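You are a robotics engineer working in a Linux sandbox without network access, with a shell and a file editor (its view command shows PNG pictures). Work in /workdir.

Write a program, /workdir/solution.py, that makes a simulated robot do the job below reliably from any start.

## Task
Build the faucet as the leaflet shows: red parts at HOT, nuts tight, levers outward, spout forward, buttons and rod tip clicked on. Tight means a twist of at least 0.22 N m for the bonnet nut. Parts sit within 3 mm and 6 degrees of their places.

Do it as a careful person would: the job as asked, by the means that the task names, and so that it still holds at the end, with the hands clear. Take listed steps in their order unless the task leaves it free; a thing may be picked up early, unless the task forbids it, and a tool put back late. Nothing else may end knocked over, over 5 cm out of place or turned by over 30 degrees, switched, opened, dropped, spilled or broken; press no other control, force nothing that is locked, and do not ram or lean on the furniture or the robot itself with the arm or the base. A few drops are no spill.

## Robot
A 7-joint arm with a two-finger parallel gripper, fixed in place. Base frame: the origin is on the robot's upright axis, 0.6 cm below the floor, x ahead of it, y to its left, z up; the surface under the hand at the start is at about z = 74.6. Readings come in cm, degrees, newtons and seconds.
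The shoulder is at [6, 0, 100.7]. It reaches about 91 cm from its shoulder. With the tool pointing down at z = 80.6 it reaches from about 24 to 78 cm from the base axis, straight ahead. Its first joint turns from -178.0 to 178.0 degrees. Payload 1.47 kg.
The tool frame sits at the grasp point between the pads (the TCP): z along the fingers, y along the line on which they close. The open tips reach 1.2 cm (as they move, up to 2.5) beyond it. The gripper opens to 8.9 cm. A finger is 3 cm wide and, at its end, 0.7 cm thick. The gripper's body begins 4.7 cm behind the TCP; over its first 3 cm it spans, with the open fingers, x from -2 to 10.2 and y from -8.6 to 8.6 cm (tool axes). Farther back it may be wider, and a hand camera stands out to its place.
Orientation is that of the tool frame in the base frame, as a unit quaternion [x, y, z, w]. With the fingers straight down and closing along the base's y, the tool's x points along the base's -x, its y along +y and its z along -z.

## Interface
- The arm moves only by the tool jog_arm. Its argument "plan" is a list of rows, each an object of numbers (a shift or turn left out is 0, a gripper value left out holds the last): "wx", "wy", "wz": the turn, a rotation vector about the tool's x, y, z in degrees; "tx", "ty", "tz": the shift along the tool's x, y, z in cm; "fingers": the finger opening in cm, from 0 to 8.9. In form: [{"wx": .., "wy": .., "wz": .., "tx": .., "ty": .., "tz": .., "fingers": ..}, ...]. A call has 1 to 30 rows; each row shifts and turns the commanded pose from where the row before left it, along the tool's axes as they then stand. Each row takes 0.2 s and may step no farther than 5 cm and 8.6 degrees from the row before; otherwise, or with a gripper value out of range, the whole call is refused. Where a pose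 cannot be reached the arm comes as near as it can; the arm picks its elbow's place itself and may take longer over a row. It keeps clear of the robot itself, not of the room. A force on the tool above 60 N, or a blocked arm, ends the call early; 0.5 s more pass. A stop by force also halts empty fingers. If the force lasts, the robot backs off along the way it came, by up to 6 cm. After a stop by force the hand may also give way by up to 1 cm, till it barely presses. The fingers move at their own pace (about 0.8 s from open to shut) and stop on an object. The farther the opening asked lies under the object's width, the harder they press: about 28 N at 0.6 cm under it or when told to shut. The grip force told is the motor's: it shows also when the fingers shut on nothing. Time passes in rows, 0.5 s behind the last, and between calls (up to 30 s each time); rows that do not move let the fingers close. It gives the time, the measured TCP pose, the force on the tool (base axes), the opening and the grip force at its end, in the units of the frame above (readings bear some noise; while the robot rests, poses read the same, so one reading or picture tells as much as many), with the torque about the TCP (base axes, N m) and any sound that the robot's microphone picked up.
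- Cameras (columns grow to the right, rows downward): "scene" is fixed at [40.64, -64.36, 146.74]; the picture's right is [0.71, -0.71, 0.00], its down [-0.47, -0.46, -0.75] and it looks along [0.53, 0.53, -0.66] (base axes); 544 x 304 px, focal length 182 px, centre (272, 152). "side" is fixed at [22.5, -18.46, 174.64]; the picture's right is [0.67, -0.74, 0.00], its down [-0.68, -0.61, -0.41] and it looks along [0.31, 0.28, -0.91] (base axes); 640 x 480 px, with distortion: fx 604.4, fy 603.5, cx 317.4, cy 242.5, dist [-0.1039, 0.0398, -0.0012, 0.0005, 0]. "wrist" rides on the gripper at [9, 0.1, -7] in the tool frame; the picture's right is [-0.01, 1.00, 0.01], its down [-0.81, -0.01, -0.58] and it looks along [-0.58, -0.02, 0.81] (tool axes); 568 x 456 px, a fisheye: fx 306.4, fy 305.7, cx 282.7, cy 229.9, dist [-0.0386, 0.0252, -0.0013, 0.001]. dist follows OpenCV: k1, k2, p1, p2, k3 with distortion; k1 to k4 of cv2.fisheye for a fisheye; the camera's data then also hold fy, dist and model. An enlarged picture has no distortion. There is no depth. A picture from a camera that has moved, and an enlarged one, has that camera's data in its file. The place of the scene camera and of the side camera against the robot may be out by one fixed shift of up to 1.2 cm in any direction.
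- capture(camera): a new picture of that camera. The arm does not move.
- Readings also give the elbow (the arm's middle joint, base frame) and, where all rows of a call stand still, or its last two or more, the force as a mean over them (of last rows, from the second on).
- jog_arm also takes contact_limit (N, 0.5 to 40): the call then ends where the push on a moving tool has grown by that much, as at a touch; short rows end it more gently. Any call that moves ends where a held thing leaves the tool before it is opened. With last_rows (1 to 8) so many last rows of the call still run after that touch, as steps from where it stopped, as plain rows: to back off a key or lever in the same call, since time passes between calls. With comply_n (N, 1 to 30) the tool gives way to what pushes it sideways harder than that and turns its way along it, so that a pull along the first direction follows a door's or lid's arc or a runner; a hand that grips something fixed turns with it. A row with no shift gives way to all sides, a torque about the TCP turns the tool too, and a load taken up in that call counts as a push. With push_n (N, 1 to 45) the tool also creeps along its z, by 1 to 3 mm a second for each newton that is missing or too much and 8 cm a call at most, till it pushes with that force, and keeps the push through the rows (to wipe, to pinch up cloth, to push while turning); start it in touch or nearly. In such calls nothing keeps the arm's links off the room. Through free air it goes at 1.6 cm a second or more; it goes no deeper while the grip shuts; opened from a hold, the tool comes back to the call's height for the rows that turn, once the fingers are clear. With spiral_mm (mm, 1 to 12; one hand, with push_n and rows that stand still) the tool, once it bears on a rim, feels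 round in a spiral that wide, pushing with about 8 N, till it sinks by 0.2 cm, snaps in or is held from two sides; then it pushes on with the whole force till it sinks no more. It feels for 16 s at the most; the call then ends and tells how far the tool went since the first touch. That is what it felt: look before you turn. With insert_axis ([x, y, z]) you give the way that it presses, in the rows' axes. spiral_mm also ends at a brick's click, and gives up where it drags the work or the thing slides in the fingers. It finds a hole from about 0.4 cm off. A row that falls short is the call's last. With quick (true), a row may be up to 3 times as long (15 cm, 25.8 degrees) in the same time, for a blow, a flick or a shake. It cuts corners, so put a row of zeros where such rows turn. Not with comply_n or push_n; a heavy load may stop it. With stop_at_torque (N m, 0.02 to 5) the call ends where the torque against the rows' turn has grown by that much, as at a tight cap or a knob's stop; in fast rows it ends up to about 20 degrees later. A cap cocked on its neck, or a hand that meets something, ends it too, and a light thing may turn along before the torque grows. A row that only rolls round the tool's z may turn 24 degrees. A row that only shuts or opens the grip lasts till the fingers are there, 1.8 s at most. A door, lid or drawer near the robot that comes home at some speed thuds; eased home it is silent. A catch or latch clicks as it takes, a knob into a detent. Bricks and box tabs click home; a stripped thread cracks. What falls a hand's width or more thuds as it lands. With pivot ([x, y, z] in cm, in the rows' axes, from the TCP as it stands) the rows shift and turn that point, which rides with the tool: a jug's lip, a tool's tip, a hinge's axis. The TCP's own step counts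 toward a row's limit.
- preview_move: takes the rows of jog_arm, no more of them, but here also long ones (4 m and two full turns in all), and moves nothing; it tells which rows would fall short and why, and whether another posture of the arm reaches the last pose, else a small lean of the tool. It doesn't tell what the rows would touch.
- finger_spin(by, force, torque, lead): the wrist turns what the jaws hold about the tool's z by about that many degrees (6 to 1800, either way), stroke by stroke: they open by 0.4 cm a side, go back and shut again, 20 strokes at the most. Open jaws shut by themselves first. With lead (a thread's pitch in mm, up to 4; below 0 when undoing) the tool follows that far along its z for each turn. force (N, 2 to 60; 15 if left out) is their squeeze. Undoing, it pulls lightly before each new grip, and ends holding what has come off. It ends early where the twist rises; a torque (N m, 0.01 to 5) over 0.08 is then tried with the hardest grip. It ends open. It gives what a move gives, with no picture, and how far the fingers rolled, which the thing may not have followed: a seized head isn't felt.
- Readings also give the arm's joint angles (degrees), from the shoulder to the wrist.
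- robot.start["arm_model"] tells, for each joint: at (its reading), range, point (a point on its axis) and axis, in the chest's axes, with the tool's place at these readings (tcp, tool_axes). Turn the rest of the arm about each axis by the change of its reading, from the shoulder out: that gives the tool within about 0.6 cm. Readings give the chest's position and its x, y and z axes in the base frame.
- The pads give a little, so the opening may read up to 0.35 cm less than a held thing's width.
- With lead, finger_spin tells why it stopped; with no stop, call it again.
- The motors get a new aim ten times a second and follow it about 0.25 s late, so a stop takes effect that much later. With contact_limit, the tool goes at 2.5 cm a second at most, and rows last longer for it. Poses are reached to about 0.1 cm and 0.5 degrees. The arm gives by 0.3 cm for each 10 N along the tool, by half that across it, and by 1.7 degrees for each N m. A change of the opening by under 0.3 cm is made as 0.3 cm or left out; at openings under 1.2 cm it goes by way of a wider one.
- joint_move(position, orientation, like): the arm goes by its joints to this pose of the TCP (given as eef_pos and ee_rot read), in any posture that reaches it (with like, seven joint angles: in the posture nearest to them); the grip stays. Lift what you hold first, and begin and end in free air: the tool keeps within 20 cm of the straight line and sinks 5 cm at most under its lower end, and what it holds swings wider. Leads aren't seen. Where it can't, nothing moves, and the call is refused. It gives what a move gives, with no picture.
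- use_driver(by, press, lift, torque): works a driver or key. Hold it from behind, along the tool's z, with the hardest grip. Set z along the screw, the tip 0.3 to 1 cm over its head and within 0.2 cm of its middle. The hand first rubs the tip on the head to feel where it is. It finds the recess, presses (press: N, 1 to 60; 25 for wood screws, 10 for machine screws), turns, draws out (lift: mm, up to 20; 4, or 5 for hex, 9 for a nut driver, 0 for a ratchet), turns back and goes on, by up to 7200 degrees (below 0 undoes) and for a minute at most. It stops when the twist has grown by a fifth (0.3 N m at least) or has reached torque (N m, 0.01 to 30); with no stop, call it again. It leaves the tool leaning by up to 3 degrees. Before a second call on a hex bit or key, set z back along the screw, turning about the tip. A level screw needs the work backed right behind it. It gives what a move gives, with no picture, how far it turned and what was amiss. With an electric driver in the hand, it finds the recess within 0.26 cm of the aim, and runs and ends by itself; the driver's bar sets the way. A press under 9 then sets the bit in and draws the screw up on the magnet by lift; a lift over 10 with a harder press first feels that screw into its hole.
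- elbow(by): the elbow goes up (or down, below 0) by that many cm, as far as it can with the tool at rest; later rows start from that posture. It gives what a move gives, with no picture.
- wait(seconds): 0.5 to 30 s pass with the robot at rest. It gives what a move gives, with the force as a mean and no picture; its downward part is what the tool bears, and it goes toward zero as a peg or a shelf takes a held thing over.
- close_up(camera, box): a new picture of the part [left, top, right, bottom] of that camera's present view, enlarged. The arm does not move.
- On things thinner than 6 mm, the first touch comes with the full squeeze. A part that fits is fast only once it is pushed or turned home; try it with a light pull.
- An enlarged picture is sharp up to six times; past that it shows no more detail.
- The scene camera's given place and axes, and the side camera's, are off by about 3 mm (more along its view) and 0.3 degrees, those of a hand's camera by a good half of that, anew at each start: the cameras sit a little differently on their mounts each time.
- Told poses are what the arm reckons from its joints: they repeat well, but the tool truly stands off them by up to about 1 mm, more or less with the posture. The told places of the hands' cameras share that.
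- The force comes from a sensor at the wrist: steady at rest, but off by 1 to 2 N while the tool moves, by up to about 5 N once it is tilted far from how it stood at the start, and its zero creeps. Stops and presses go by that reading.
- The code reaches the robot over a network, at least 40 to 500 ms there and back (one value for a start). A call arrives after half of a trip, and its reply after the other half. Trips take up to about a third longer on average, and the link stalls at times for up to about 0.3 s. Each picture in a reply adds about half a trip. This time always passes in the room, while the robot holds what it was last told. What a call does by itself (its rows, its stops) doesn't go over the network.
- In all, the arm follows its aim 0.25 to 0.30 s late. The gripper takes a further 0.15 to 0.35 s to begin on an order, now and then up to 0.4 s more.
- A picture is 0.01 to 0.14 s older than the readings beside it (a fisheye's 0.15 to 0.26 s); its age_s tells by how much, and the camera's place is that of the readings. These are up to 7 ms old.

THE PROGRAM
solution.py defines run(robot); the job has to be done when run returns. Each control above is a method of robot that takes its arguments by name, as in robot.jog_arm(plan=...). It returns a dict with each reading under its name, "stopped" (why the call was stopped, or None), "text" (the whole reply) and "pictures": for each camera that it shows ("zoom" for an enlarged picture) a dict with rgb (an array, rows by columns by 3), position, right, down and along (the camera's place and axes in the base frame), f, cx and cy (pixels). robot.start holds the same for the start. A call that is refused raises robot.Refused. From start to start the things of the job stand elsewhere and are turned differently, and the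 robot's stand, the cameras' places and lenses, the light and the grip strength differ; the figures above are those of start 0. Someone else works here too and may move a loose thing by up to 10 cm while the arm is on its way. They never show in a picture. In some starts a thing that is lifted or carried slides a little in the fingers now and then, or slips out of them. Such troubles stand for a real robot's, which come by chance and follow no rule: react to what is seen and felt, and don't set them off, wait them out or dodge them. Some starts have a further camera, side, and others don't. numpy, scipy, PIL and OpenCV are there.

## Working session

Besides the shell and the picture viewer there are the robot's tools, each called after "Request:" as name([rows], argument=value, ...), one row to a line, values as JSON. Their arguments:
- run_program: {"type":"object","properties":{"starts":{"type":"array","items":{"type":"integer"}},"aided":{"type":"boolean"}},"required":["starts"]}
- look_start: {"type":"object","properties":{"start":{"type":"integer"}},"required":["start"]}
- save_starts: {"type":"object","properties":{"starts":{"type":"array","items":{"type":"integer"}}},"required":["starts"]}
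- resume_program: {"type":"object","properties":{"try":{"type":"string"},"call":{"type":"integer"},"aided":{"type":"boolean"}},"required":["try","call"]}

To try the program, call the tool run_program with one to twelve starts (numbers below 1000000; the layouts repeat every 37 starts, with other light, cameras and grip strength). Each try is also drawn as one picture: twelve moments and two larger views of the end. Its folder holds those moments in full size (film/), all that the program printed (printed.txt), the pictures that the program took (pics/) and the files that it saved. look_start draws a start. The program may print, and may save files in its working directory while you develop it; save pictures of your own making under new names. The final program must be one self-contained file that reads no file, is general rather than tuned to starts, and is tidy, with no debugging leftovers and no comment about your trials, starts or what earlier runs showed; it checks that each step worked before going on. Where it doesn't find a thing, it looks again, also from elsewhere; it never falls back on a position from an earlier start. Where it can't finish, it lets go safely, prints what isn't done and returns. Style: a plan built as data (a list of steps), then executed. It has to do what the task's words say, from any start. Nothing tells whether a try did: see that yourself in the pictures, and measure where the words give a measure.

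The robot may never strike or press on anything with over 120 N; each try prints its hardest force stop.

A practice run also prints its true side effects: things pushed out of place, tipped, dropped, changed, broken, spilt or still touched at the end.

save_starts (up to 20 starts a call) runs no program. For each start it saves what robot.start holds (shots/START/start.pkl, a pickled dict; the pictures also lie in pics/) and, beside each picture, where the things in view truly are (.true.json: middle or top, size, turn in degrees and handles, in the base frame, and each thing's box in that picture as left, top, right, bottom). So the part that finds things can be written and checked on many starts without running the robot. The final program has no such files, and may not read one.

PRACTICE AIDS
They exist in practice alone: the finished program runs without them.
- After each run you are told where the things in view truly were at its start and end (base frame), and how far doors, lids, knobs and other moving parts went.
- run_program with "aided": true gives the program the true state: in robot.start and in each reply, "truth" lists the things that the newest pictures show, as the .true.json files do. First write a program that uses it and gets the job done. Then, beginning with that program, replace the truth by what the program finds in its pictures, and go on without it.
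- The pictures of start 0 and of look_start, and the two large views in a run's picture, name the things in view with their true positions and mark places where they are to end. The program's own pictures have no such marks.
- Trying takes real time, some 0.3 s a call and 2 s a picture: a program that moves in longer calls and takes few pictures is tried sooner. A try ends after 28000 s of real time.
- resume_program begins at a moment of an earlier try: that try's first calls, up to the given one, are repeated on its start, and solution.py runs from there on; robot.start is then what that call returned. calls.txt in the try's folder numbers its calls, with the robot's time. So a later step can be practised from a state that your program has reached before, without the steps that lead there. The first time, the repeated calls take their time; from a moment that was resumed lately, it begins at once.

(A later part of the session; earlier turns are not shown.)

View /tmp/m.png

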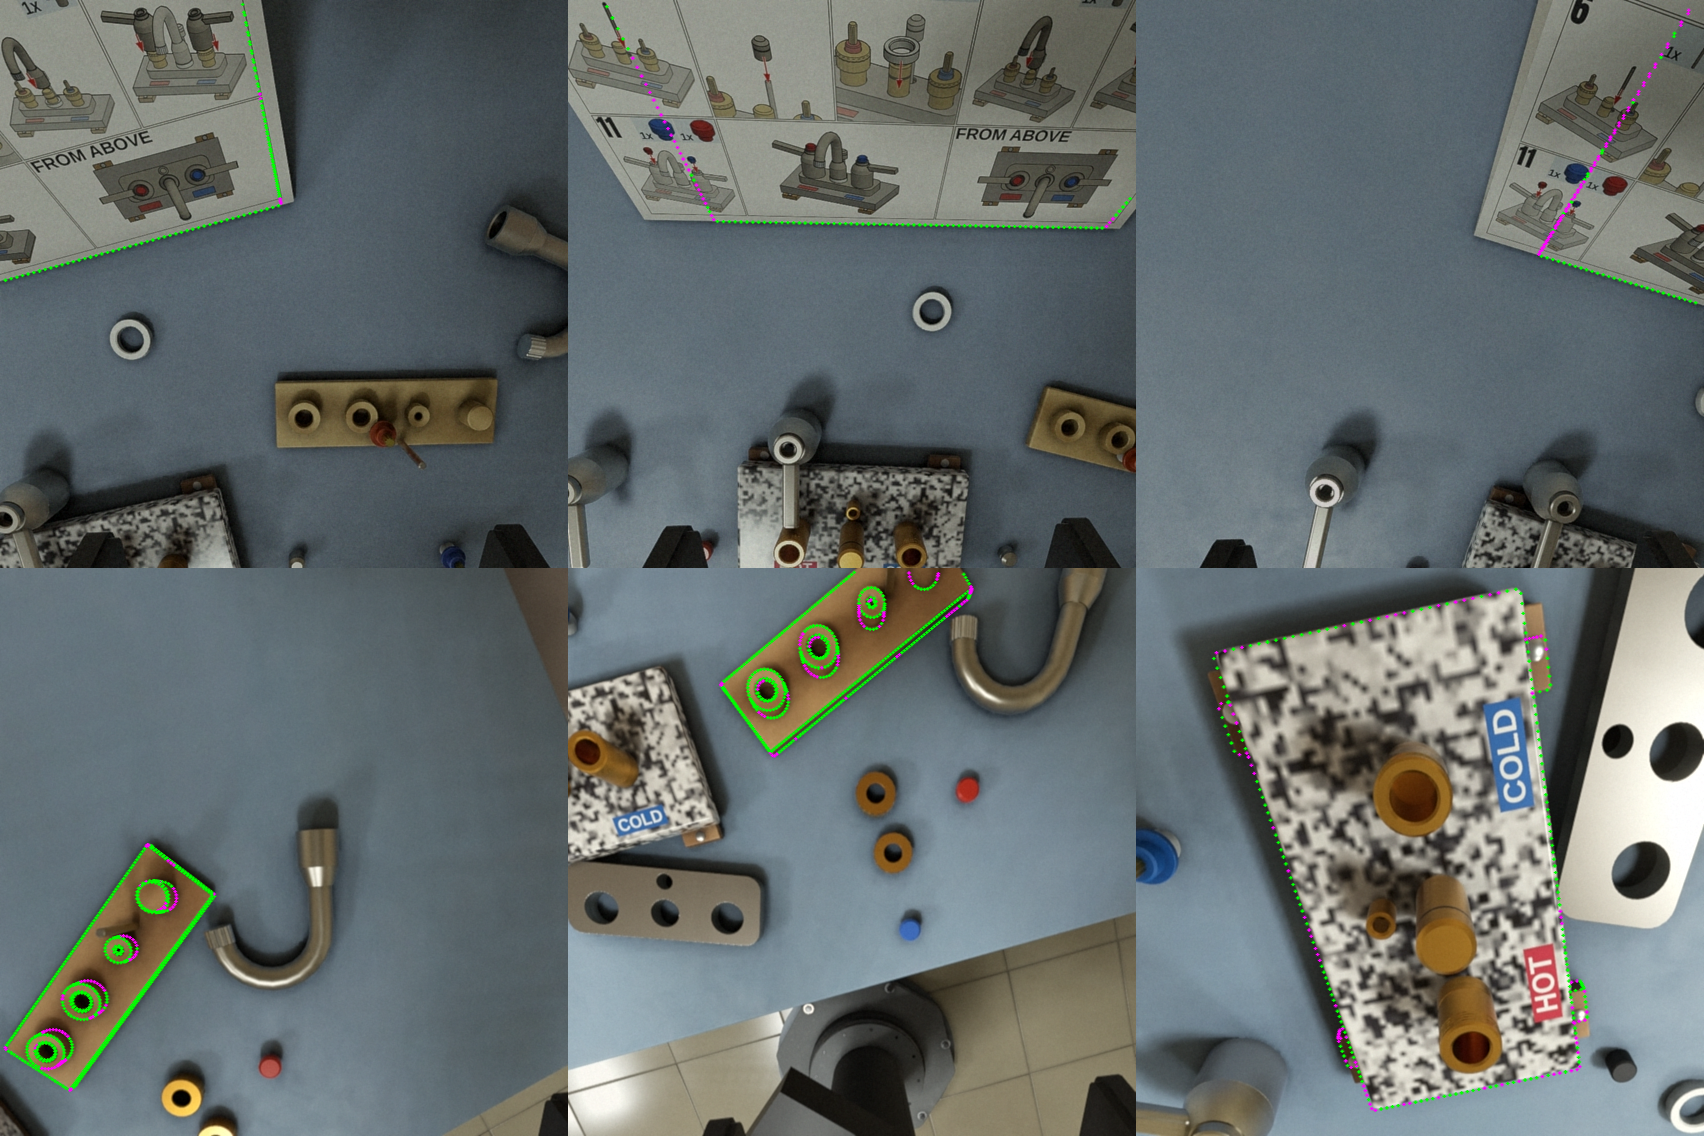

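```bash
cd /workdir && ls && ls dev && cat dev/a_geom.py dev/b_model.py
```

```text
build.sh
dev
dv.py
mont.py
pics
py
runs
shots
solution.py
start0
tr.py
a_geom.py
b_model.py
c_view.py
d_arm.py
e_find.py
x0.py
x1.py
x2.py
x_survey.py
"""Builds the basin faucet of the leaflet with the wrist camera and the force sensor.

Lengths are in cm, angles in degrees, forces in N. A pose is a 4 x 4 matrix.
"""
from collections import namedtuple
from functools import cached_property

import cv2
import numpy as np
from scipy.spatial.transform import Rotation

X, Y, Z = np.eye(3)


# ---------------------------------------------------------------- poses

def unit(v):
    v = np.asarray(v, float)
    return v / np.maximum(np.linalg.norm(v, axis=-1, keepdims=True), 1e-12)


def length(v):
    return np.linalg.norm(v, axis=-1)


def pose(axes=np.eye(3), origin=(0, 0, 0)):
    out = np.eye(4)
    out[:3, :3], out[:3, 3] = axes, origin
    return out


def shift(v):
    return pose(origin=v)


def turn(rotation_vector):
    return pose(cv2.Rodrigues(np.radians(np.asarray(rotation_vector, float)))[0])


def turn_of(frame):
    return Rotation.from_matrix(frame[:3, :3]).as_rotvec(degrees=True)


def inverse(frame):
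    return pose(frame[:3, :3].T, -frame[:3, :3].T @ frame[:3, 3])


def moved(frame, points):
    return np.asarray(points, float) @ frame[:3, :3].T + frame[:3, 3]


def nudged(frame, change, pivot):
    """The frame shifted by change[:3] and turned by change[3:] about a point, in base axes."""
    return shift(pivot + change[:3]) @ turn(change[3:]) @ shift(-pivot) @ frame


def heading(v):
    return np.degrees(np.arctan2(v[1], v[0]))


def wrapped(angle):
    return (angle + 180) % 360 - 180


def ramp(value, none, full):
    return np.clip((value - none) / (full - none), 0, 1)


def angle_between(a, b):
    return np.degrees(np.arccos(np.clip(unit(a) @ unit(b), -1, 1)))


def swing(a, b):
    """The shortest turn that takes direction a to direction b."""
    return turn(unit(np.cross(a, b)) * angle_between(a, b))


def circle(count):
    angles = (np.arange(count) + 0.5) * 2 * np.pi / count
    return np.stack([np.cos(angles), np.sin(angles), 0 * angles], 1)


def spaced(a, b, gap):
    """Points about a gap apart on the way from a to b."""
    a, b = np.asarray(a, float), np.asarray(b, float)
    count = max(1, int(round(length(b - a) / gap)))
    return a + (np.arange(count)[:, None] + 0.5) / count * (b - a)


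def lattice(*axes):
    return np.stack(np.meshgrid(*axes, indexing="ij"), -1).reshape(-1, len(axes)).astype(float)


# ---------------------------------------------------------------- solids
# Each solid tells which points lie inside it, which edges a picture taken from an eye point
# may show (as points and tangents), and gives points on its skin.

class Lathe:
    """A solid of revolution about z, given by its closed (radius, z) profile."""

    CELL = 0.01

    def __init__(self, profile, smooth=()):
        self.profile = np.array(profile, float)
        self.rims = [p for i, p in enumerate(self.profile) if p[0] > 0 and i not in smooth]
        self.sides = list(zip(self.profile, np.roll(self.profile, -1, 0)))
        self.bottom = self.profile[:, 1].min() - 4 * self.CELL

    @cached_property
    def section(self):
        cells = np.round((self.profile - [0, self.bottom]) / self.CELL).astype(np.int32)
        mask = np.zeros(cells.max(0)[::-1] + 4, np.uint8)
        return cv2.erode(cv2.fillPoly(mask, [cells], 1), np.ones((5, 5), np.uint8)) > 0

    def contains(self, p):
        rows, columns = self.section.shape
        column = np.minimum(np.hypot(p[..., 0], p[..., 1]) / self.CELL + 0.5, columns - 1)
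        row = np.clip((p[..., 2] - self.bottom) / self.CELL + 0.5, 0, rows - 1)
        return self.section[row.astype(int), column.astype(int)]

    def edges(self, eye, gap):
        for radius, z in self.rims:
            ring = circle(max(8, int(2 * np.pi * radius / gap)))
            yield ring * radius + z * Z, ring[:, [1, 0, 2]] * [-1, 1, 0]
        for (r0, z0), (r1, z1) in self.sides:
            if z1 - z0 < 0.19:
                continue
            cosine = (r0 + (r1 - r0) / (z1 - z0) * (eye[2] - z0)) / max(length(eye[:2]), 1e-9)
            for side in (-1, 1) if abs(cosine) < 1 else ():
                angle = np.arctan2(eye[1], eye[0]) + side * np.arccos(cosine)
                out = np.array([np.cos(angle), np.sin(angle), 0])
                yield straight_edge(out * r0 + z0 * Z, out * r1 + z1 * Z, gap)

    def skin(self, gap):
        stations = [p for a, b in self.sides if a[0] + b[0] > 0 for p in (a, *spaced(a, b, gap))]
        return np.vstack([circle(max(4, int(2 * np.pi * r / gap))) * r + z * Z for r, z in stations])


class Slab:
    """A plate from z = 0 up, with rounded corners and with holes given as (x, y, radius)."""

    def __init__(self, size, corner=0.0, holes=()):
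        self.core = np.array(size[:2]) / 2 - corner
        self.height, self.corner, self.holes = size[2], corner, holes

    def contains(self, p, margin=0.02):
        beyond = np.abs(p[..., :2]) - self.core
        outside = length(np.maximum(beyond, 0)) + np.minimum(beyond.max(-1), 0)
        inside = (outside < self.corner - margin) & (p[..., 2] > margin) & (p[..., 2] < self.height - margin)
        for x, y, radius in self.holes:
            inside &= np.hypot(p[..., 0] - x, p[..., 1] - y) > radius + margin
        return inside

    def edges(self, eye, gap):
        (a, b), r = self.core, self.corner
        for z in (0, self.height):
            for s in (-1, 1):
                yield straight_edge([-a, s * (b + r), z], [a, s * (b + r), z], gap)
                yield straight_edge([s * (a + r), -b, z], [s * (a + r), b, z], gap)
            if r > 0:
                ring = circle(4 * max(1, int(1.6 * r / gap)))
                yield ring * r + np.sign(ring) * [a, b, 0] + z * Z, np.cross(Z, ring)
            for x, y, radius in self.holes:
                ring = circle(max(8, int(8 * radius / gap)))
                yield ring * radius + [x, y, z], np.cross(Z, ring)
        for signs in lattice((-1, 1), (-1, 1), [0]):
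            centre = signs * [a, b, 0]
            for side in (-1, 1):
                out = side * unit(np.cross(Z, eye - centre))
                if (out * signs >= 0).all():
                    yield straight_edge(centre + r * out, centre + r * out + self.height * Z, gap / 2)

    def skin(self, gap):
        a, b = self.core + self.corner
        spans = ((-a, a), (-b, b), (0, self.height))
        points = lattice(*[np.linspace(lo, hi, int((hi - lo) / gap) + 2) for lo, hi in spans])
        return points[self.contains(points, -0.01) & ~self.contains(points, 0.6 * gap)]


class Tube:
    """A round tube along a centre line."""

    def __init__(self, line, radius):
        self.line, self.radius = np.array(line, float), radius
        self.along = unit(np.gradient(self.line, axis=0))

    def contains(self, p):
        nearest = ((self.line ** 2).sum(1) - 2 * p @ self.line.T).min(-1) + (p ** 2).sum(-1)
        return nearest < (self.radius - 0.03) ** 2

    def edges(self, eye, gap):
        sight = eye - self.line
        sight -= self.along * (sight * self.along).sum(1, keepdims=True)
        cosine = np.minimum(self.radius / length(sight), 1)[:, None]
        for side in (-1, 1):
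            out = unit(sight) * cosine + side * np.cross(self.along, unit(sight)) * np.sqrt(1 - cosine ** 2)
            yield self.line + self.radius * out, self.along

    def skin(self, gap):
        across = np.cross(self.along, Y)
        return np.vstack([self.line + self.radius * (c * across + s * Y) for c, s, _ in circle(12)])


def straight_edge(a, b, gap):
    points = spaced(a, b, gap)
    return points, np.tile(unit(np.subtract(b, a)), (len(points), 1))


class Body:
    """A rigid shape made of solids, each alone or as (solid, pose)."""

    STEPS = 0.06 + 0.05 * np.arange(34) + 0.005 * np.arange(34) ** 2

    def __init__(self, *solids, gap=0.15):
        self.solids = [s if isinstance(s, tuple) else (s, np.eye(4)) for s in solids]
        self.gap, self._sketches = gap, {}

    @cached_property
    def skin(self):
        points = np.vstack([moved(frame, solid.skin(max(0.3, self.gap))) for solid, frame in self.solids])
        return points[np.unique(np.round(points / self.gap), axis=0, return_index=True)[1]]

    @cached_property
    def middle(self):
        return (self.skin.min(0) + self.skin.max(0)) / 2

    @cached_property
    def radius(self):
        return length(self.skin - self.middle).max()

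    def hides(self, points, eye):
        """Which of the points the body hides from the eye."""
        probes = points[:, None] + unit(eye - points)[:, None] * self.STEPS[:, None]
        return np.any([solid.contains(moved(inverse(frame), probes)).any(1) for solid, frame in self.solids], 0)

    def all_edges(self, eye, gap):
        pieces = [(moved(frame, p), t @ frame[:3, :3].T) for solid, frame in self.solids
                  for p, t in solid.edges(moved(inverse(frame), eye), gap)]
        return np.vstack([p for p, _ in pieces]), np.vstack([t for _, t in pieces])

    def edges(self, eye, gap):
        points, tangents = self.all_edges(eye, gap)
        seen = ~self.hides(points, eye)
        return points[seen], tangents[seen]

    def sketch(self, eye, gap):
        """The edges as seen from about the eye's direction; these are kept for later."""
        key = (*np.round(unit(eye - self.middle) * 8), gap)
        if key not in self._sketches:
            points, tangents = self.edges(self.middle + 30 * unit(key[:3]), gap)
            apart = np.unique(np.round(points / (0.6 * gap)), axis=0, return_index=True)[1]
            self._sketches[key] = points[apart], tangents[apart]
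        return self._sketches[key]


# ---------------------------------------------------------------- the hand

WIDEST = 8.9
SEEN_BOXES = 9


def fingertip(opening):
    """How far the fingertips reach beyond the TCP; they swing on links 5.5 cm long."""
    return np.sqrt(5.5 ** 2 - (opening / 2 - 0.9) ** 2) - 3.0


def hand_boxes(opening):
    """Boxes (low and high corner, tool frame) that hold the hand; the camera sees the first ones."""
    y, z = opening / 2, fingertip(opening)
    finger = [[[-1.45, y, z - 3.7], [1.45, y + 0.2, z - 0.2]],
              [[-1.5, y + 0.2, z - 3.9], [1.5, y + 0.7, z - 0.1]],
              [[-0.8, y + 0.7, z - 4.2], [0.8, y + 1.35, z - 0.8]],
              [[-1.5, y + 0.1, z - 5.2], [1.5, y + 2.0, z - 3.9]]]
    link = [[-1.5, 0, z - 8.5], [1.5, y + 4.3, z - 5.2]]
    housing = [[-2.3, -5.0, -8.0], [2.3, 5.0, -4.7]]
    rest = [[[-3.9, -5.3, -16.0], [3.9, 5.3, -8.0]],
            [[-6.0, -2.0, -12.5], [-3.5, 2.0, -7.6]],
            [[3.0, -1.8, -13.0], [11.8, 1.8, -6.0]],
            [[-5.5, -5.5, -30.0], [5.5, 5.5, -16.0]]]

    def mirrored(box):
        return np.sort(np.multiply(box, [1, -1, 1]), 0)

    return np.array([*finger, *map(mirrored, finger), housing, link, mirrored(link), *rest])


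def box_corners(boxes):
    return np.vstack([lattice(*box.T) for box in boxes])


def finger_body(opening):
    """The two finger plates with their pads, in the tool frame."""
    solids = []
    for side in (0, 180):
        face = turn(side * Z) @ shift([0, opening / 2, fingertip(opening)]) @ turn(-90 * X)
        solids += [(Slab((3.06, 4.0, 0.5), 0.24), face @ shift([0, 2.04, 0.22])),
                   (Slab((2.98, 3.72, 0.22), 0.33), face @ shift([0, 2.0, 0]))]
    return Body(*solids, gap=0.1)


# ---------------------------------------------------------------- the shapes of the job
# A part's frame has its origin under its axis, with z up as it is fitted. The faucet's frame has
# its origin on the deck under the spout post, with x to the back.

SPAN, GUIDE, LABEL, DECK = 5.1, 2.6, -3.8, 3.0

VALVE_POST = Lathe([(0, 0), (1.3, 0), (1.3, 4.1), (1.2, 4.2), (0.88, 4.2), (0.78, 4.1), (0.78, 1.2), (0, 1.2)], [6])
SPOUT_POST = Lathe([(0, 0), (1.1, 0), (1.1, 3.78), (1.1, 3.96), (1.1, 5.0), (0.9, 5.2), (0, 5.2)])
ROD_GUIDE = Lathe([(0, 0), (0.59, 0), (0.59, 1.68), (0.42, 1.68), (0.32, 1.58), (0.32, 0.2), (0, 0.2)], [5])
POSTS = Body((VALVE_POST, shift(SPAN * Y)), (VALVE_POST, shift(-SPAN * Y)), SPOUT_POST, (ROD_GUIDE, shift(GUIDE * X)))
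STONE = Body((Slab((11.0, 21.0, DECK)), shift([0.4, 0, -DECK])),
             *[(Slab((13.4, 3.0, 1.3)), shift([0.35, y, -DECK])) for y in (-7.7, 7.7)], gap=0.5)

PLATE = Body((Slab((5.8, 15.6, 1.8), 1.26, [(-0.71, SPAN, 1.34), (-0.71, -SPAN, 1.34), (-0.71, 0, 1.135),
                                            (GUIDE - 0.71, 0, 0.63)]), shift(0.71 * X)), gap=0.25)
SEAT = Body(Lathe([(0, 0), (0.65, 0), (0.75, 0.1), (0.75, 1.3), (0.65, 1.4), (0, 1.4)]), gap=0.1)
CARTRIDGE = Body(Lathe([(0, 0), (0.63, 0), (0.75, 0.12), (0.75, 1.6), (1.15, 1.6), (1.15, 1.94), (1.09, 2.0),
                        (0.72, 2.0), (0.72, 2.94), (0.66, 3.0), (0.39, 3.0), (0.39, 4.7), (0.3, 4.8), (0, 4.8)]),
                 gap=0.12)
NUT = Body(Lathe([(1.42, 0), (1.68, 0), (1.68, 1.5), (1.59, 1.6), (0.82, 1.6), (0.77, 1.55), (0.77, 1.3),
                  (1.34, 1.3), (1.34, 0.1)], [2, 7]))
ROD = Body(Lathe([(0, 0), (0.22, 0), (0.3, 0.08), (0.3, 7.12), (0.22, 7.2), (0, 7.2)]), gap=0.1)
ROD_TIP = Body(Lathe([(0.42, 0), (0.8, 0), (0.8, 1.02), (0.8, 1.5), (0.5, 1.8), (0, 1.8), (0, 1.0), (0.32, 1.0),
                      (0.32, 0.1)], [7]), gap=0.1)
RING = Body(Lathe([(1.23, 0), (1.66, 0), (1.66, 0.9), (1.23, 0.9), (1.13, 0.8), (1.13, 0.1)]))
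BUTTON = Body(Lathe([(0, 0), (0.5, 0), (0.6, 0.1), (0.6, 0.7), (0.95, 0.7), (0.95, 1.4), (0.75, 1.6), (0, 1.6)]),
              gap=0.1)
HUB = Lathe([(1.8, 0), (2.15, 0), (2.15, 3.65), (1.85, 4.7), (1.3, 5.63), (1.2, 5.63), (1.2, 6.2), (1.1, 6.3),
             (0.72, 6.3), (0.62, 6.2), (0.62, 5.6), (0, 5.6), (0, 3.6), (1.8, 3.6)], [3, 10, 13])
HANDLE = Body(HUB, (Slab((6.2, 1.2, 0.76), 0.25), shift(4.83 * Z) @ turn(-6 * Y) @ shift([4.1, 0, -0.38])), gap=0.2)
BEND = np.radians(np.linspace(0, 168.7, 43))
SPOUT_LINE = np.vstack([spaced([0, 0, 4.0], [0, 0, 7.02], 0.28),
                        np.column_stack([4 * np.cos(BEND) - 4, 0 * BEND, 7.16 + 4 * np.sin(BEND)])])
SPOUT = Body(Lathe([(1.44, 0), (1.59, 0), (1.59, 2.9), (0.95, 4.02), (0, 4.02), (0, 2.6), (1.13, 2.6), (1.13, 0.3)],
                   [6, 7]),
             Tube(SPOUT_LINE, 0.945),
             (Lathe([(0, -0.19), (1.03, -0.19), (1.03, 1.18), (0, 1.18)]), shift(SPOUT_LINE[-1]) @ turn(-168.7 * Y)),
             gap=0.2)
```

```bash
cd /workdir && cat dev/c_view.py dev/d_arm.py
```

```text
# ---------------------------------------------------------------- pictures

HUES = {"red": 355, "blue": 215, "brass": 42}


class View:
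    """An enlarged picture of the wrist camera, with the hand's pose when it was taken."""

    SECTORS, UNSEEN = 12, -128

    def __init__(self, picture, mount_error, tool, opening):
        self.rgb = np.asarray(picture["rgb"], np.float32)
        self.told = camera_pose(picture)
        self.frame = self.told @ mount_error
        self.f, self.centre = picture["f"], np.array([picture["cx"] - 0.5, picture["cy"] - 0.5])
        self.size = np.array(self.rgb.shape[1::-1])
        self.tool, self.opening = tool, opening
        self._responses = {}

    @property
    def eye(self):
        return self.frame[:3, 3]

    def pixels(self, points, to_camera=None):
        p = moved(inverse(self.frame) if to_camera is None else to_camera, points)
        return self.centre + self.f * p[..., :2] / np.maximum(p[..., 2:], 1e-3)

    def on_level(self, pixels, z):
        """Where the rays through these pixels meet a level plane."""
        flat = (np.asarray(pixels, float) - self.centre) / self.f
        rays = flat @ self.frame[:3, :2].T + self.frame[:3, 2]
        return self.eye + rays * (z - self.eye[2]) / np.minimum(rays[..., 2:], -1e-3)

    def scale(self, point):
        """Pixels to the cm at a point."""
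        return self.f / max((point - self.eye) @ self.frame[:3, 2], 1e-3)

    def frames(self, points, border=3):
        """Which points lie within the picture."""
        uv = self.pixels(points)
        return (uv > border).all(-1) & (uv < self.size - 1 - border).all(-1)

    def past_hand(self, points):
        """Which points are not behind the hand."""
        to_tool = inverse(self.tool)
        eye = moved(to_tool, self.eye)
        rays = moved(to_tool, points) - eye + 1e-9
        boxes = hand_boxes(self.opening)[:SEEN_BOXES] + [[0.03], [-0.03]]
        crossings = (boxes[None] - eye) / rays[:, None, None]
        enters, leaves = crossings.min(2).max(2), crossings.max(2).min(2)
        return ~((enters < np.minimum(leaves, 1)) & (enters > 0)).any(1)

    def shows(self, points):
        return self.frames(points) & self.past_hand(points)

    def outline(self, body, frame, screens=(), gap=None):
        """The body's visible edge points (in its own frame), their pixels and their normals."""
        eye = moved(inverse(frame), self.eye)
        points, tangents = body.sketch(eye, gap) if gap else body.edges(eye, body.gap)
        world = moved(frame, points)
        seen = self.past_hand(world) if gap else self.shows(world)
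        for other, place in screens:
            back = inverse(place)
            seen &= ~other.hides(moved(back, world), moved(back, self.eye))
        uv = self.pixels(world[seen])
        along = unit(self.pixels(moved(frame, points[seen] + 0.01 * tangents[seen])) - uv)
        return points[seen], uv, along[:, ::-1] * [-1, 1]

    @cached_property
    def smooth(self):
        return cv2.GaussianBlur(self.rgb, (0, 0), 1.1)

    @cached_property
    def tints(self):
        """For each colour that matters in the job, a map (0 to 1) of where it is."""
        hue, saturation, value = cv2.split(cv2.cvtColor(self.smooth / 255, cv2.COLOR_RGB2HSV))
        strong = ramp(saturation, 0.35, 0.65) * ramp(value, 0.06, 0.14)
        warmth = np.log((self.smooth[..., 0] + 12) / (self.smooth[..., 2] + 12))
        tone, grain = np.log(value + 0.08), self.f / 80
        mottle = cv2.GaussianBlur(np.abs(tone - cv2.GaussianBlur(tone, (0, 0), grain)), (0, 0), grain)
        return {"warm": ramp(warmth, -0.1, 0.5), "cool": ramp(warmth, 0.1, -0.5),
                "speckled": ramp(mottle, 0.06, 0.16), "plain": ramp(mottle, 0.16, 0.06),
                **{name: strong * ramp(np.abs(wrapped(hue - middle)), 32, 17) for name, middle in HUES.items()}}

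    def sample(self, image, points):
        """The values of a map of this picture at points in space; 0 outside of it."""
        uv = np.rint(self.pixels(points)).astype(int)
        inside = np.clip(uv, 0, self.size - 1)
        return (image[inside[..., 1], inside[..., 0]].T * (inside == uv).all(-1).T).T

    @cached_property
    def gradients(self):
        """Colour gradients along the columns and the rows, in units of a just visible edge."""
        tone = np.sqrt(self.smooth + 12)
        both = np.dstack([cv2.Sobel(tone, cv2.CV_32F, 1, 0), cv2.Sobel(tone, cv2.CV_32F, 0, 1)]) / 8
        return both / (0.035 + 2.6 * min(np.percentile(length(both[::3, ::3]), 25), 0.06))

    @cached_property
    def ridges(self):
        """The strength (0 to 1) of the thinned edges, and the direction across them."""
        gx, gy = self.gradients[..., :3], self.gradients[..., 3:]
        xx, yy, xy = (gx * gx).sum(2), (gy * gy).sum(2), (gx * gy).sum(2)
        angle = 0.5 * np.arctan2(2 * xy, xx - yy)
        size = np.sqrt(np.hypot(xx - yy, 2 * xy))
        rows, columns = np.indices(size.shape, np.float32)

        def beside(step):
            return cv2.remap(size, columns + step * np.cos(angle), rows + step * np.sin(angle),
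                             cv2.INTER_LINEAR, borderMode=cv2.BORDER_REPLICATE)

        crest = (size >= beside(1)) & (size >= beside(-1))
        sharp = size - 0.8 * np.minimum(beside(4), beside(-4))
        return np.clip((sharp - 0.6) / 1.6, 0, 1) * crest, angle

    def responses(self, slack):
        """For each direction, a map of how well an edge point fits, less the chance of clutter."""
        if slack not in self._responses:
            strength, angle = self.ridges
            disc = cv2.getStructuringElement(cv2.MORPH_ELLIPSE, (2 * slack + 1,) * 2)
            maps = []
            for sector in range(self.SECTORS):
                agree = np.clip(4 * np.cos(2 * angle - np.float32(2 * np.pi * sector / self.SECTORS)) - 2.8, 0, 1)
                near = cv2.GaussianBlur(cv2.dilate(strength * agree, disc), (0, 0), 0.5 * slack)
                maps.append(near - 0.7 * cv2.blur(near, (12 * slack + 25,) * 2))
            maps = (np.array(maps) * 120).astype(np.int8)
            maps[:, [0, -1]] = maps[:, :, [0, -1]] = self.UNSEEN
            self._responses[slack] = maps
        return self._responses[slack]

    def edge_offsets(self, uv, normals, reach):
        """How far along each normal the likeliest edge lies, and how clear it is (0 to 1)."""
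        steps = np.arange(-np.ceil(reach) - 4, np.ceil(reach) + 5)
        along = normals[:, ::-1] * [-1, 1]
        across = lengthwise = 0
        for aside in (-2, 0, 2):
            at = ((uv + aside * along)[:, None] + steps[:, None] * normals[:, None]).astype(np.float32)
            g = cv2.remap(self.gradients, at[..., 0], at[..., 1], cv2.INTER_LINEAR).reshape(len(uv), -1, 2, 3)
            across = across + np.einsum("nsdc,nd->nsc", g, normals) / 3
            lengthwise = lengthwise + np.einsum("nsdc,nd->nsc", g, along) / 3
        size = length(across)
        before, here, after = size[:, 3:-5], size[:, 4:-4], size[:, 5:-3]
        sharp = here - 0.8 * np.minimum(size[:, :-8], size[:, 8:]) - 2 * length(lengthwise)[:, 4:-4]
        clear = np.clip((sharp - 0.2) / 1.4, 0, 1) * ((here >= before) & (here > after))
        offsets = steps[4:-4] + np.clip(0.5 * (after - before) / np.maximum(2 * here - before - after, 1e-6), -1, 1)
        best = np.argmax(clear * np.exp(-1.5 * (offsets / reach) ** 2), 1)
        return offsets[np.arange(len(uv)), best], clear[np.arange(len(uv)), best]


def camera_pose(picture):
    axes = np.column_stack([picture["right"], picture["down"], picture["along"]])
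    return pose(Rotation.from_matrix(axes).as_matrix(), picture["position"])


def adjust(sights, spread, reach):
    """Fits parameters so that the edges of bodies fall on those in pictures.

    sights(x) lists (view, body, pose, screens) for the parameters x, and spread tells how far
    each parameter is likely to be from zero. Gives x and the share of the edges that then fit.
    """
    spread = np.asarray(spread, float)
    free = np.flatnonzero(spread)
    x, share = np.zeros(len(spread)), 0.0
    for stage in (1, 1, 0.6, 0.6, 0.35, 0.35, 0.2, 0.1, 0, 0):
        varied = [sights(x + 1e-3 * np.eye(len(x))[i]) for i in free]
        normal, pull = np.diag(spread[free] ** -2.0), -x[free] / spread[free] ** 2
        hits = []
        for k, (view, body, frame, screens) in enumerate(sights(x)):
            points, uv, normals = view.outline(body, frame, screens)
            if len(uv) < 8:
                continue
            scale = view.scale(moved(frame, points.mean(0)))
            finest = max(2.0, 0.04 * scale)
            window = max(finest, stage * reach * scale)
            offsets, clear = view.edge_offsets(uv, normals, window)
            slopes = np.column_stack([((view.pixels(moved(v[k][2], points)) - uv) * normals).sum(1) / 1e-3
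                                      for v in varied])
            weights = clear * np.maximum(1 - (offsets / (1.2 * window)) ** 2, 0) ** 2
            normal += slopes.T * weights @ slopes / window ** 2
            pull += slopes.T @ (weights * offsets) / window ** 2
            hits.append(clear * np.maximum(1 - (offsets / finest) ** 2, 0))
        if not hits:
            return x, 0.0
        x[free] += np.linalg.solve(normal, pull)
        share = float(np.concatenate(hits).mean())
    return x, share


def refine(views, body, frame, spread, reach=0.25, screens=()):
    """The pose near the given one at which the body fits the views best, and how well it fits."""
    pivot = moved(frame, body.middle)
    change, share = adjust(lambda x: [(v, body, nudged(frame, x, pivot), screens) for v in views], spread, reach)
    return nudged(frame, change, pivot), share


def scan(views, body, frame, shifts, slack, screens=()):
    """How well the body's edges fit the views for each of many shifts of its pose."""
    total, count = np.zeros(len(shifts)), 12
    for view in views:
        points, _, normals = view.outline(body, frame, screens, max(body.gap, 1.5 * slack))
        wanted = slack * view.scale(moved(frame, body.middle))
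        maps = view.responses(min((1, 2, 3, 5, 8, 12), key=lambda s: abs(np.log(s / wanted))))
        sectors = np.round(np.arctan2(normals[:, 1], normals[:, 0]) / np.pi * view.SECTORS).astype(int) % view.SECTORS
        local, slides = moved(inverse(view.frame) @ frame, points), shifts @ view.frame[:3, :3]
        x, y, z = slides.T.astype(np.float32)[:, :, None] + local.T.astype(np.float32)[:, None]
        zoom = np.float32(view.f) / np.maximum(z, 1)
        columns, rows = (np.clip(p * zoom + np.float32(c + 0.5), 0, int(n) - 1).astype(np.int32)
                         for p, c, n in zip((x, y), view.centre, view.size))
        values = maps[sectors, rows, columns]
        seen = values != view.UNSEEN
        total, count = total + (values * seen).sum(1) / 120, count + seen.sum(1)
    return total / count


def best_fit(views, body, frames, shifts, slack, screens=()):
    """The best of all the shifts of all the frames, and its score."""
    scores = np.array([scan(views, body, frame, shifts, slack, screens) for frame in frames])
    which, where = np.unravel_index(scores.argmax(), scores.shape)
    return shift(shifts[where]) @ frames[which], scores.max()


def ticks(half, step):
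    return np.arange(-round(half / step), round(half / step) + 1) * step


def square(half, step):
    return lattice(ticks(half, step), ticks(half, step), [0])


# ---------------------------------------------------------------- the arm

class Setback(Exception):
    """Something did not go as planned; the step may be tried again."""


def pointing_down(position, yaw, lean=0.0):
    """A tool pose with x (the camera's side) at this heading and the fingers leaning that way."""
    return shift(position) @ turn(yaw * Z) @ turn(-lean * Y) @ turn(180 * X)


def line_of_poses(start, end, step=3.0, swivel=7.0):
    change = turn_of(inverse(start) @ end)
    way = end[:3, 3] - start[:3, 3]
    count = int(np.ceil(max(length(way) / step, length(change) / swivel, 1e-6)))
    return [shift(way * k / count) @ start @ turn(change * k / count) for k in range(1, count + 1)]


class Linkage:
    """The arm's kinematics, with the elbow kept on top."""

    FREE = [0, 1, 3, 4, 5, 6]
    WRIST, REACH = -24.7 * Z, 71.0

    def __init__(self, start):
        model = start["arm_model"]
        chest = pose(np.transpose(start["chest axes"]), start["chest position"])
        self.at, self.limits = np.array(model["at"]), np.array(model["range"]) + [8, -8]
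        self.limits[5, 0], self.limits[6] = 6, self.limits[6] + [10, -10]
        self.points = moved(chest, model["point"])
        self.axes = unit(np.array(model["axis"]) @ chest[:3, :3].T)
        self.tool = chest @ pose(Rotation.from_matrix(np.transpose(model["tool_axes"])).as_matrix(), model["tcp"])
        self.shoulder = self.points[0]

    def bearing(self, point):
        return heading(point - self.shoulder)

    def range_of(self, point):
        return length((point - self.shoulder)[..., :2])

    def raised(self, tool, rise):
        """The pose lifted by so much, and drawn in as far as the arm's reach demands."""
        wrist = moved(tool, self.WRIST) + rise * Z - self.shoulder
        beyond = length(wrist[:2]) - np.sqrt(max((self.REACH - 0.5) ** 2 - wrist[2] ** 2, 0))
        return shift(rise * Z - np.clip(beyond, 0, rise) * unit(wrist * [1, 1, 0])) @ tool

    def forward(self, angles):
        """The tool's pose and how it changes with each joint (cm and degrees a degree)."""
        chain, points, axes = np.eye(4), [], []
        for point, axis, change in zip(self.points, self.axes, angles - self.at):
            points.append(moved(chain, point))
            axes.append(chain[:3, :3] @ axis)
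            joint = turn(axis * change)
            joint[:3, 3] = point - joint[:3, :3] @ point
            chain = chain @ joint
        tool = chain @ self.tool
        return tool, np.hstack([np.radians(np.cross(axes, tool[:3, 3] - points)), axes]).T

    def solve(self, tool):
        """Joint angles for a tool pose, or None if it is not in easy reach."""
        wrist = moved(tool, self.WRIST)
        if length(wrist - self.shoulder) > self.REACH:
            return None
        bearing = self.bearing(wrist)
        angles = np.array([bearing, 15, 0, 105, 0, 60, 0], float)
        upright = swing(tool[:3, 2], -Z) @ tool
        angles[6] = wrapped(bearing - heading(upright[:3, 0]))
        for _ in range(25):
            here, slopes = self.forward(angles)
            error = np.r_[tool[:3, 3] - here[:3, 3], turn_of(tool @ inverse(here))]
            if length(error) < 0.02:
                angles[6] = wrapped(angles[6])
                within = (angles > self.limits[:, 0]).all() and (angles < self.limits[:, 1]).all()
                return angles if within and angles[3] > 40 else None
            slopes = slopes[:, self.FREE]
            step = np.linalg.solve(slopes.T @ slopes + 1e-4 * np.eye(6), slopes.T @ error)
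            angles[self.FREE] += step * min(1, 25 / np.abs(step).max())
        return None


class Arm:
    """The robot's controls, in terms of poses in the base frame."""

    SIGHT = 17

    def __init__(self, robot):
        self.robot, self.state = robot, robot.start
        self.linkage = Linkage(robot.start)
        self.lens = robot.start["pictures"]["wrist"]
        self.mounts = [inverse(self.tool) @ camera_pose(self.lens)]
        self.mount_error = np.eye(4)
        self.aim = self.tool
        self.heard = ""

    @property
    def tool(self):
        return pose(Rotation.from_quat(self.state["ee_rot"]).as_matrix(), self.state["eef_pos"])

    @property
    def joints(self):
        return np.array(self.state["joint angles"], float)

    @property
    def opening(self):
        return self.state["grip_width"]

    @property
    def force(self):
        return np.array(self.state.get("mean force", self.state["force"]), float)

    @property
    def mount(self):
        """The camera's told pose in the tool frame, as a mean over the rounded readings."""
        mounts = np.array(self.mounts)
        return pose(Rotation.from_matrix(mounts[:, :3, :3]).mean().as_matrix(), mounts[:, :3, 3].mean(0))

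    def call(self, control, aim=None, **arguments):
        """Calls a control that is to leave the tool commanded to the aim. Gives the reply."""
        try:
            reply = getattr(self.robot, control)(**arguments)
        except self.robot.Refused as refusal:
            raise Setback(f"{control} was refused: {refusal}") from refusal
        self.state = reply
        self.heard += str(reply.get("heard", ""))
        self.aim = self.tool if aim is None or reply["stopped"] else aim
        return reply

    def slide(self, goal, step=3.0, opening=None, settle=0, **options):
        """Moves the tool along a straight line. Gives the reason for an early stop, or None."""
        poses = [self.aim, *line_of_poses(self.aim, goal, step), *[goal] * settle]
        changes = [inverse(before) @ after for before, after in zip(poses, poses[1:])]
        rows = [dict(zip(("tx", "ty", "tz", "wx", "wy", "wz"), np.r_[c[:3, 3], turn_of(c)].tolist())) for c in changes]
        if opening is not None:
            rows[0]["fingers"] = float(np.clip(opening, 0, WIDEST))
        for first in range(0, len(rows), 30):
            plan = rows[first:first + 30]
            stopped = self.call("jog_arm", poses[first + len(plan)], plan=plan, **options)["stopped"]
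            if stopped:
                return stopped
        return None

    def move(self, goal, **options):
        """A slide that nothing should stop."""
        stopped = self.slide(goal, **options)
        if stopped:
            raise Setback(f"the arm was stopped ({stopped})")

    def feel(self, goal, limit=5.0, **options):
        """A slow slide that ends at a touch."""
        return self.slide(goal, 0.5, contact_limit=limit, **options)

    def grip(self, opening):
        self.call("jog_arm", self.aim, plan=[{"fingers": float(np.clip(opening, 0, WIDEST))}])

    def rest(self):
        """Stands still for a moment. Gives the force on the tool."""
        self.call("jog_arm", self.aim, plan=[{}, {}])
        return self.force

    def travel(self, goal, lack, opening=None):
        """Goes up, across by the joints, and down; lack(tool) tells by how much a pose is too low."""
        linkage, extra = self.linkage, 0.0
        for _ in range(6):
            start, end = (linkage.raised(tool, lack(tool) + extra) for tool in (self.aim, goal))
            first, last = linkage.solve(start), linkage.solve(end)
            if last is None:
                raise Setback("the arm can't get there")
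            way = np.linspace(self.joints if first is None else first, last, 16)
            worst = max(lack(linkage.forward(angles)[0]) for angles in way)
            if worst < 1.0 or first is None:
                break
            extra += worst
        self.move(start, opening=opening)
        legs = int(np.abs((last - self.joints) * [1, 2, 1, 2, 1, 1, 0.4]).max() / 45) + 1
        for angles in np.linspace(self.joints, last, legs + 1)[1:]:
            self.swing_to(angles)
        self.move(goal, settle=1)

    def swing_to(self, angles):
        tool = self.linkage.forward(angles)[0]
        try:
            stopped = self.call("joint_move", tool, position=tool[:3, 3].tolist(), like=angles.tolist(),
                                orientation=Rotation.from_matrix(tool[:3, :3]).as_quat().tolist())["stopped"]
        except Setback:
            stopped = self.slide(tool)
        if stopped:
            raise Setback(f"the arm was stopped ({stopped})")

    def viewpoint(self, spot, distance, swivel=0.0, slants=(0, -10, 10, -20, 20, 30, -30, 40)):
        """A pose in reach from which the camera looks down on the spot, as little aslant as it can."""
        target = moved(self.mount, [0, 0, 0]) + distance * moved(turn(-self.SIGHT * Y), Z)
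        for yaw in self.linkage.bearing(spot) + swivel * np.array([1, 0.5, 0]):
            for slant in slants:
                tool = pointing_down(spot, yaw, self.SIGHT + slant) @ shift(-target)
                if self.linkage.range_of(tool[:3, 3]) > 25 and self.linkage.solve(tool) is not None:
                    return tool
        raise Setback("the camera can't be brought there")

    def fisheye(self, points):
        """The pixels of points in the wrist camera's own picture."""
        p = moved(inverse(self.tool @ self.mount @ self.mount_error), points)
        angle = np.arctan2(length(p[:, :2]), p[:, 2])
        bent = angle * np.polyval([*self.lens["dist"][::-1], 1], angle ** 2)
        return unit(p[:, :2]) * bent[:, None] * [self.lens["f"], self.lens["fy"]] + [self.lens["cx"], self.lens["cy"]]

    def look(self, points, margin):
        """An enlarged picture of the points, with a margin round them."""
        around = np.reshape(points, (-1, 1, 3)) + margin * unit(lattice(*[(-1, 0, 1)] * 3))
        uv = self.fisheye(around.reshape(-1, 3))
        size = np.array(self.lens["rgb"].shape[1::-1])
        low = np.clip(uv.min(0), 0, size - 40)
        return self.enlarge([*low, *np.clip(uv.max(0), low + 40, size)])

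    def enlarge(self, box):
        picture = self.robot.close_up(camera="wrist", box=[float(edge) for edge in box])["pictures"]["zoom"]
        self.mounts.append(inverse(self.tool) @ camera_pose(picture))
        return View(picture, self.mount_error, camera_pose(picture) @ inverse(self.mount), self.opening)
```

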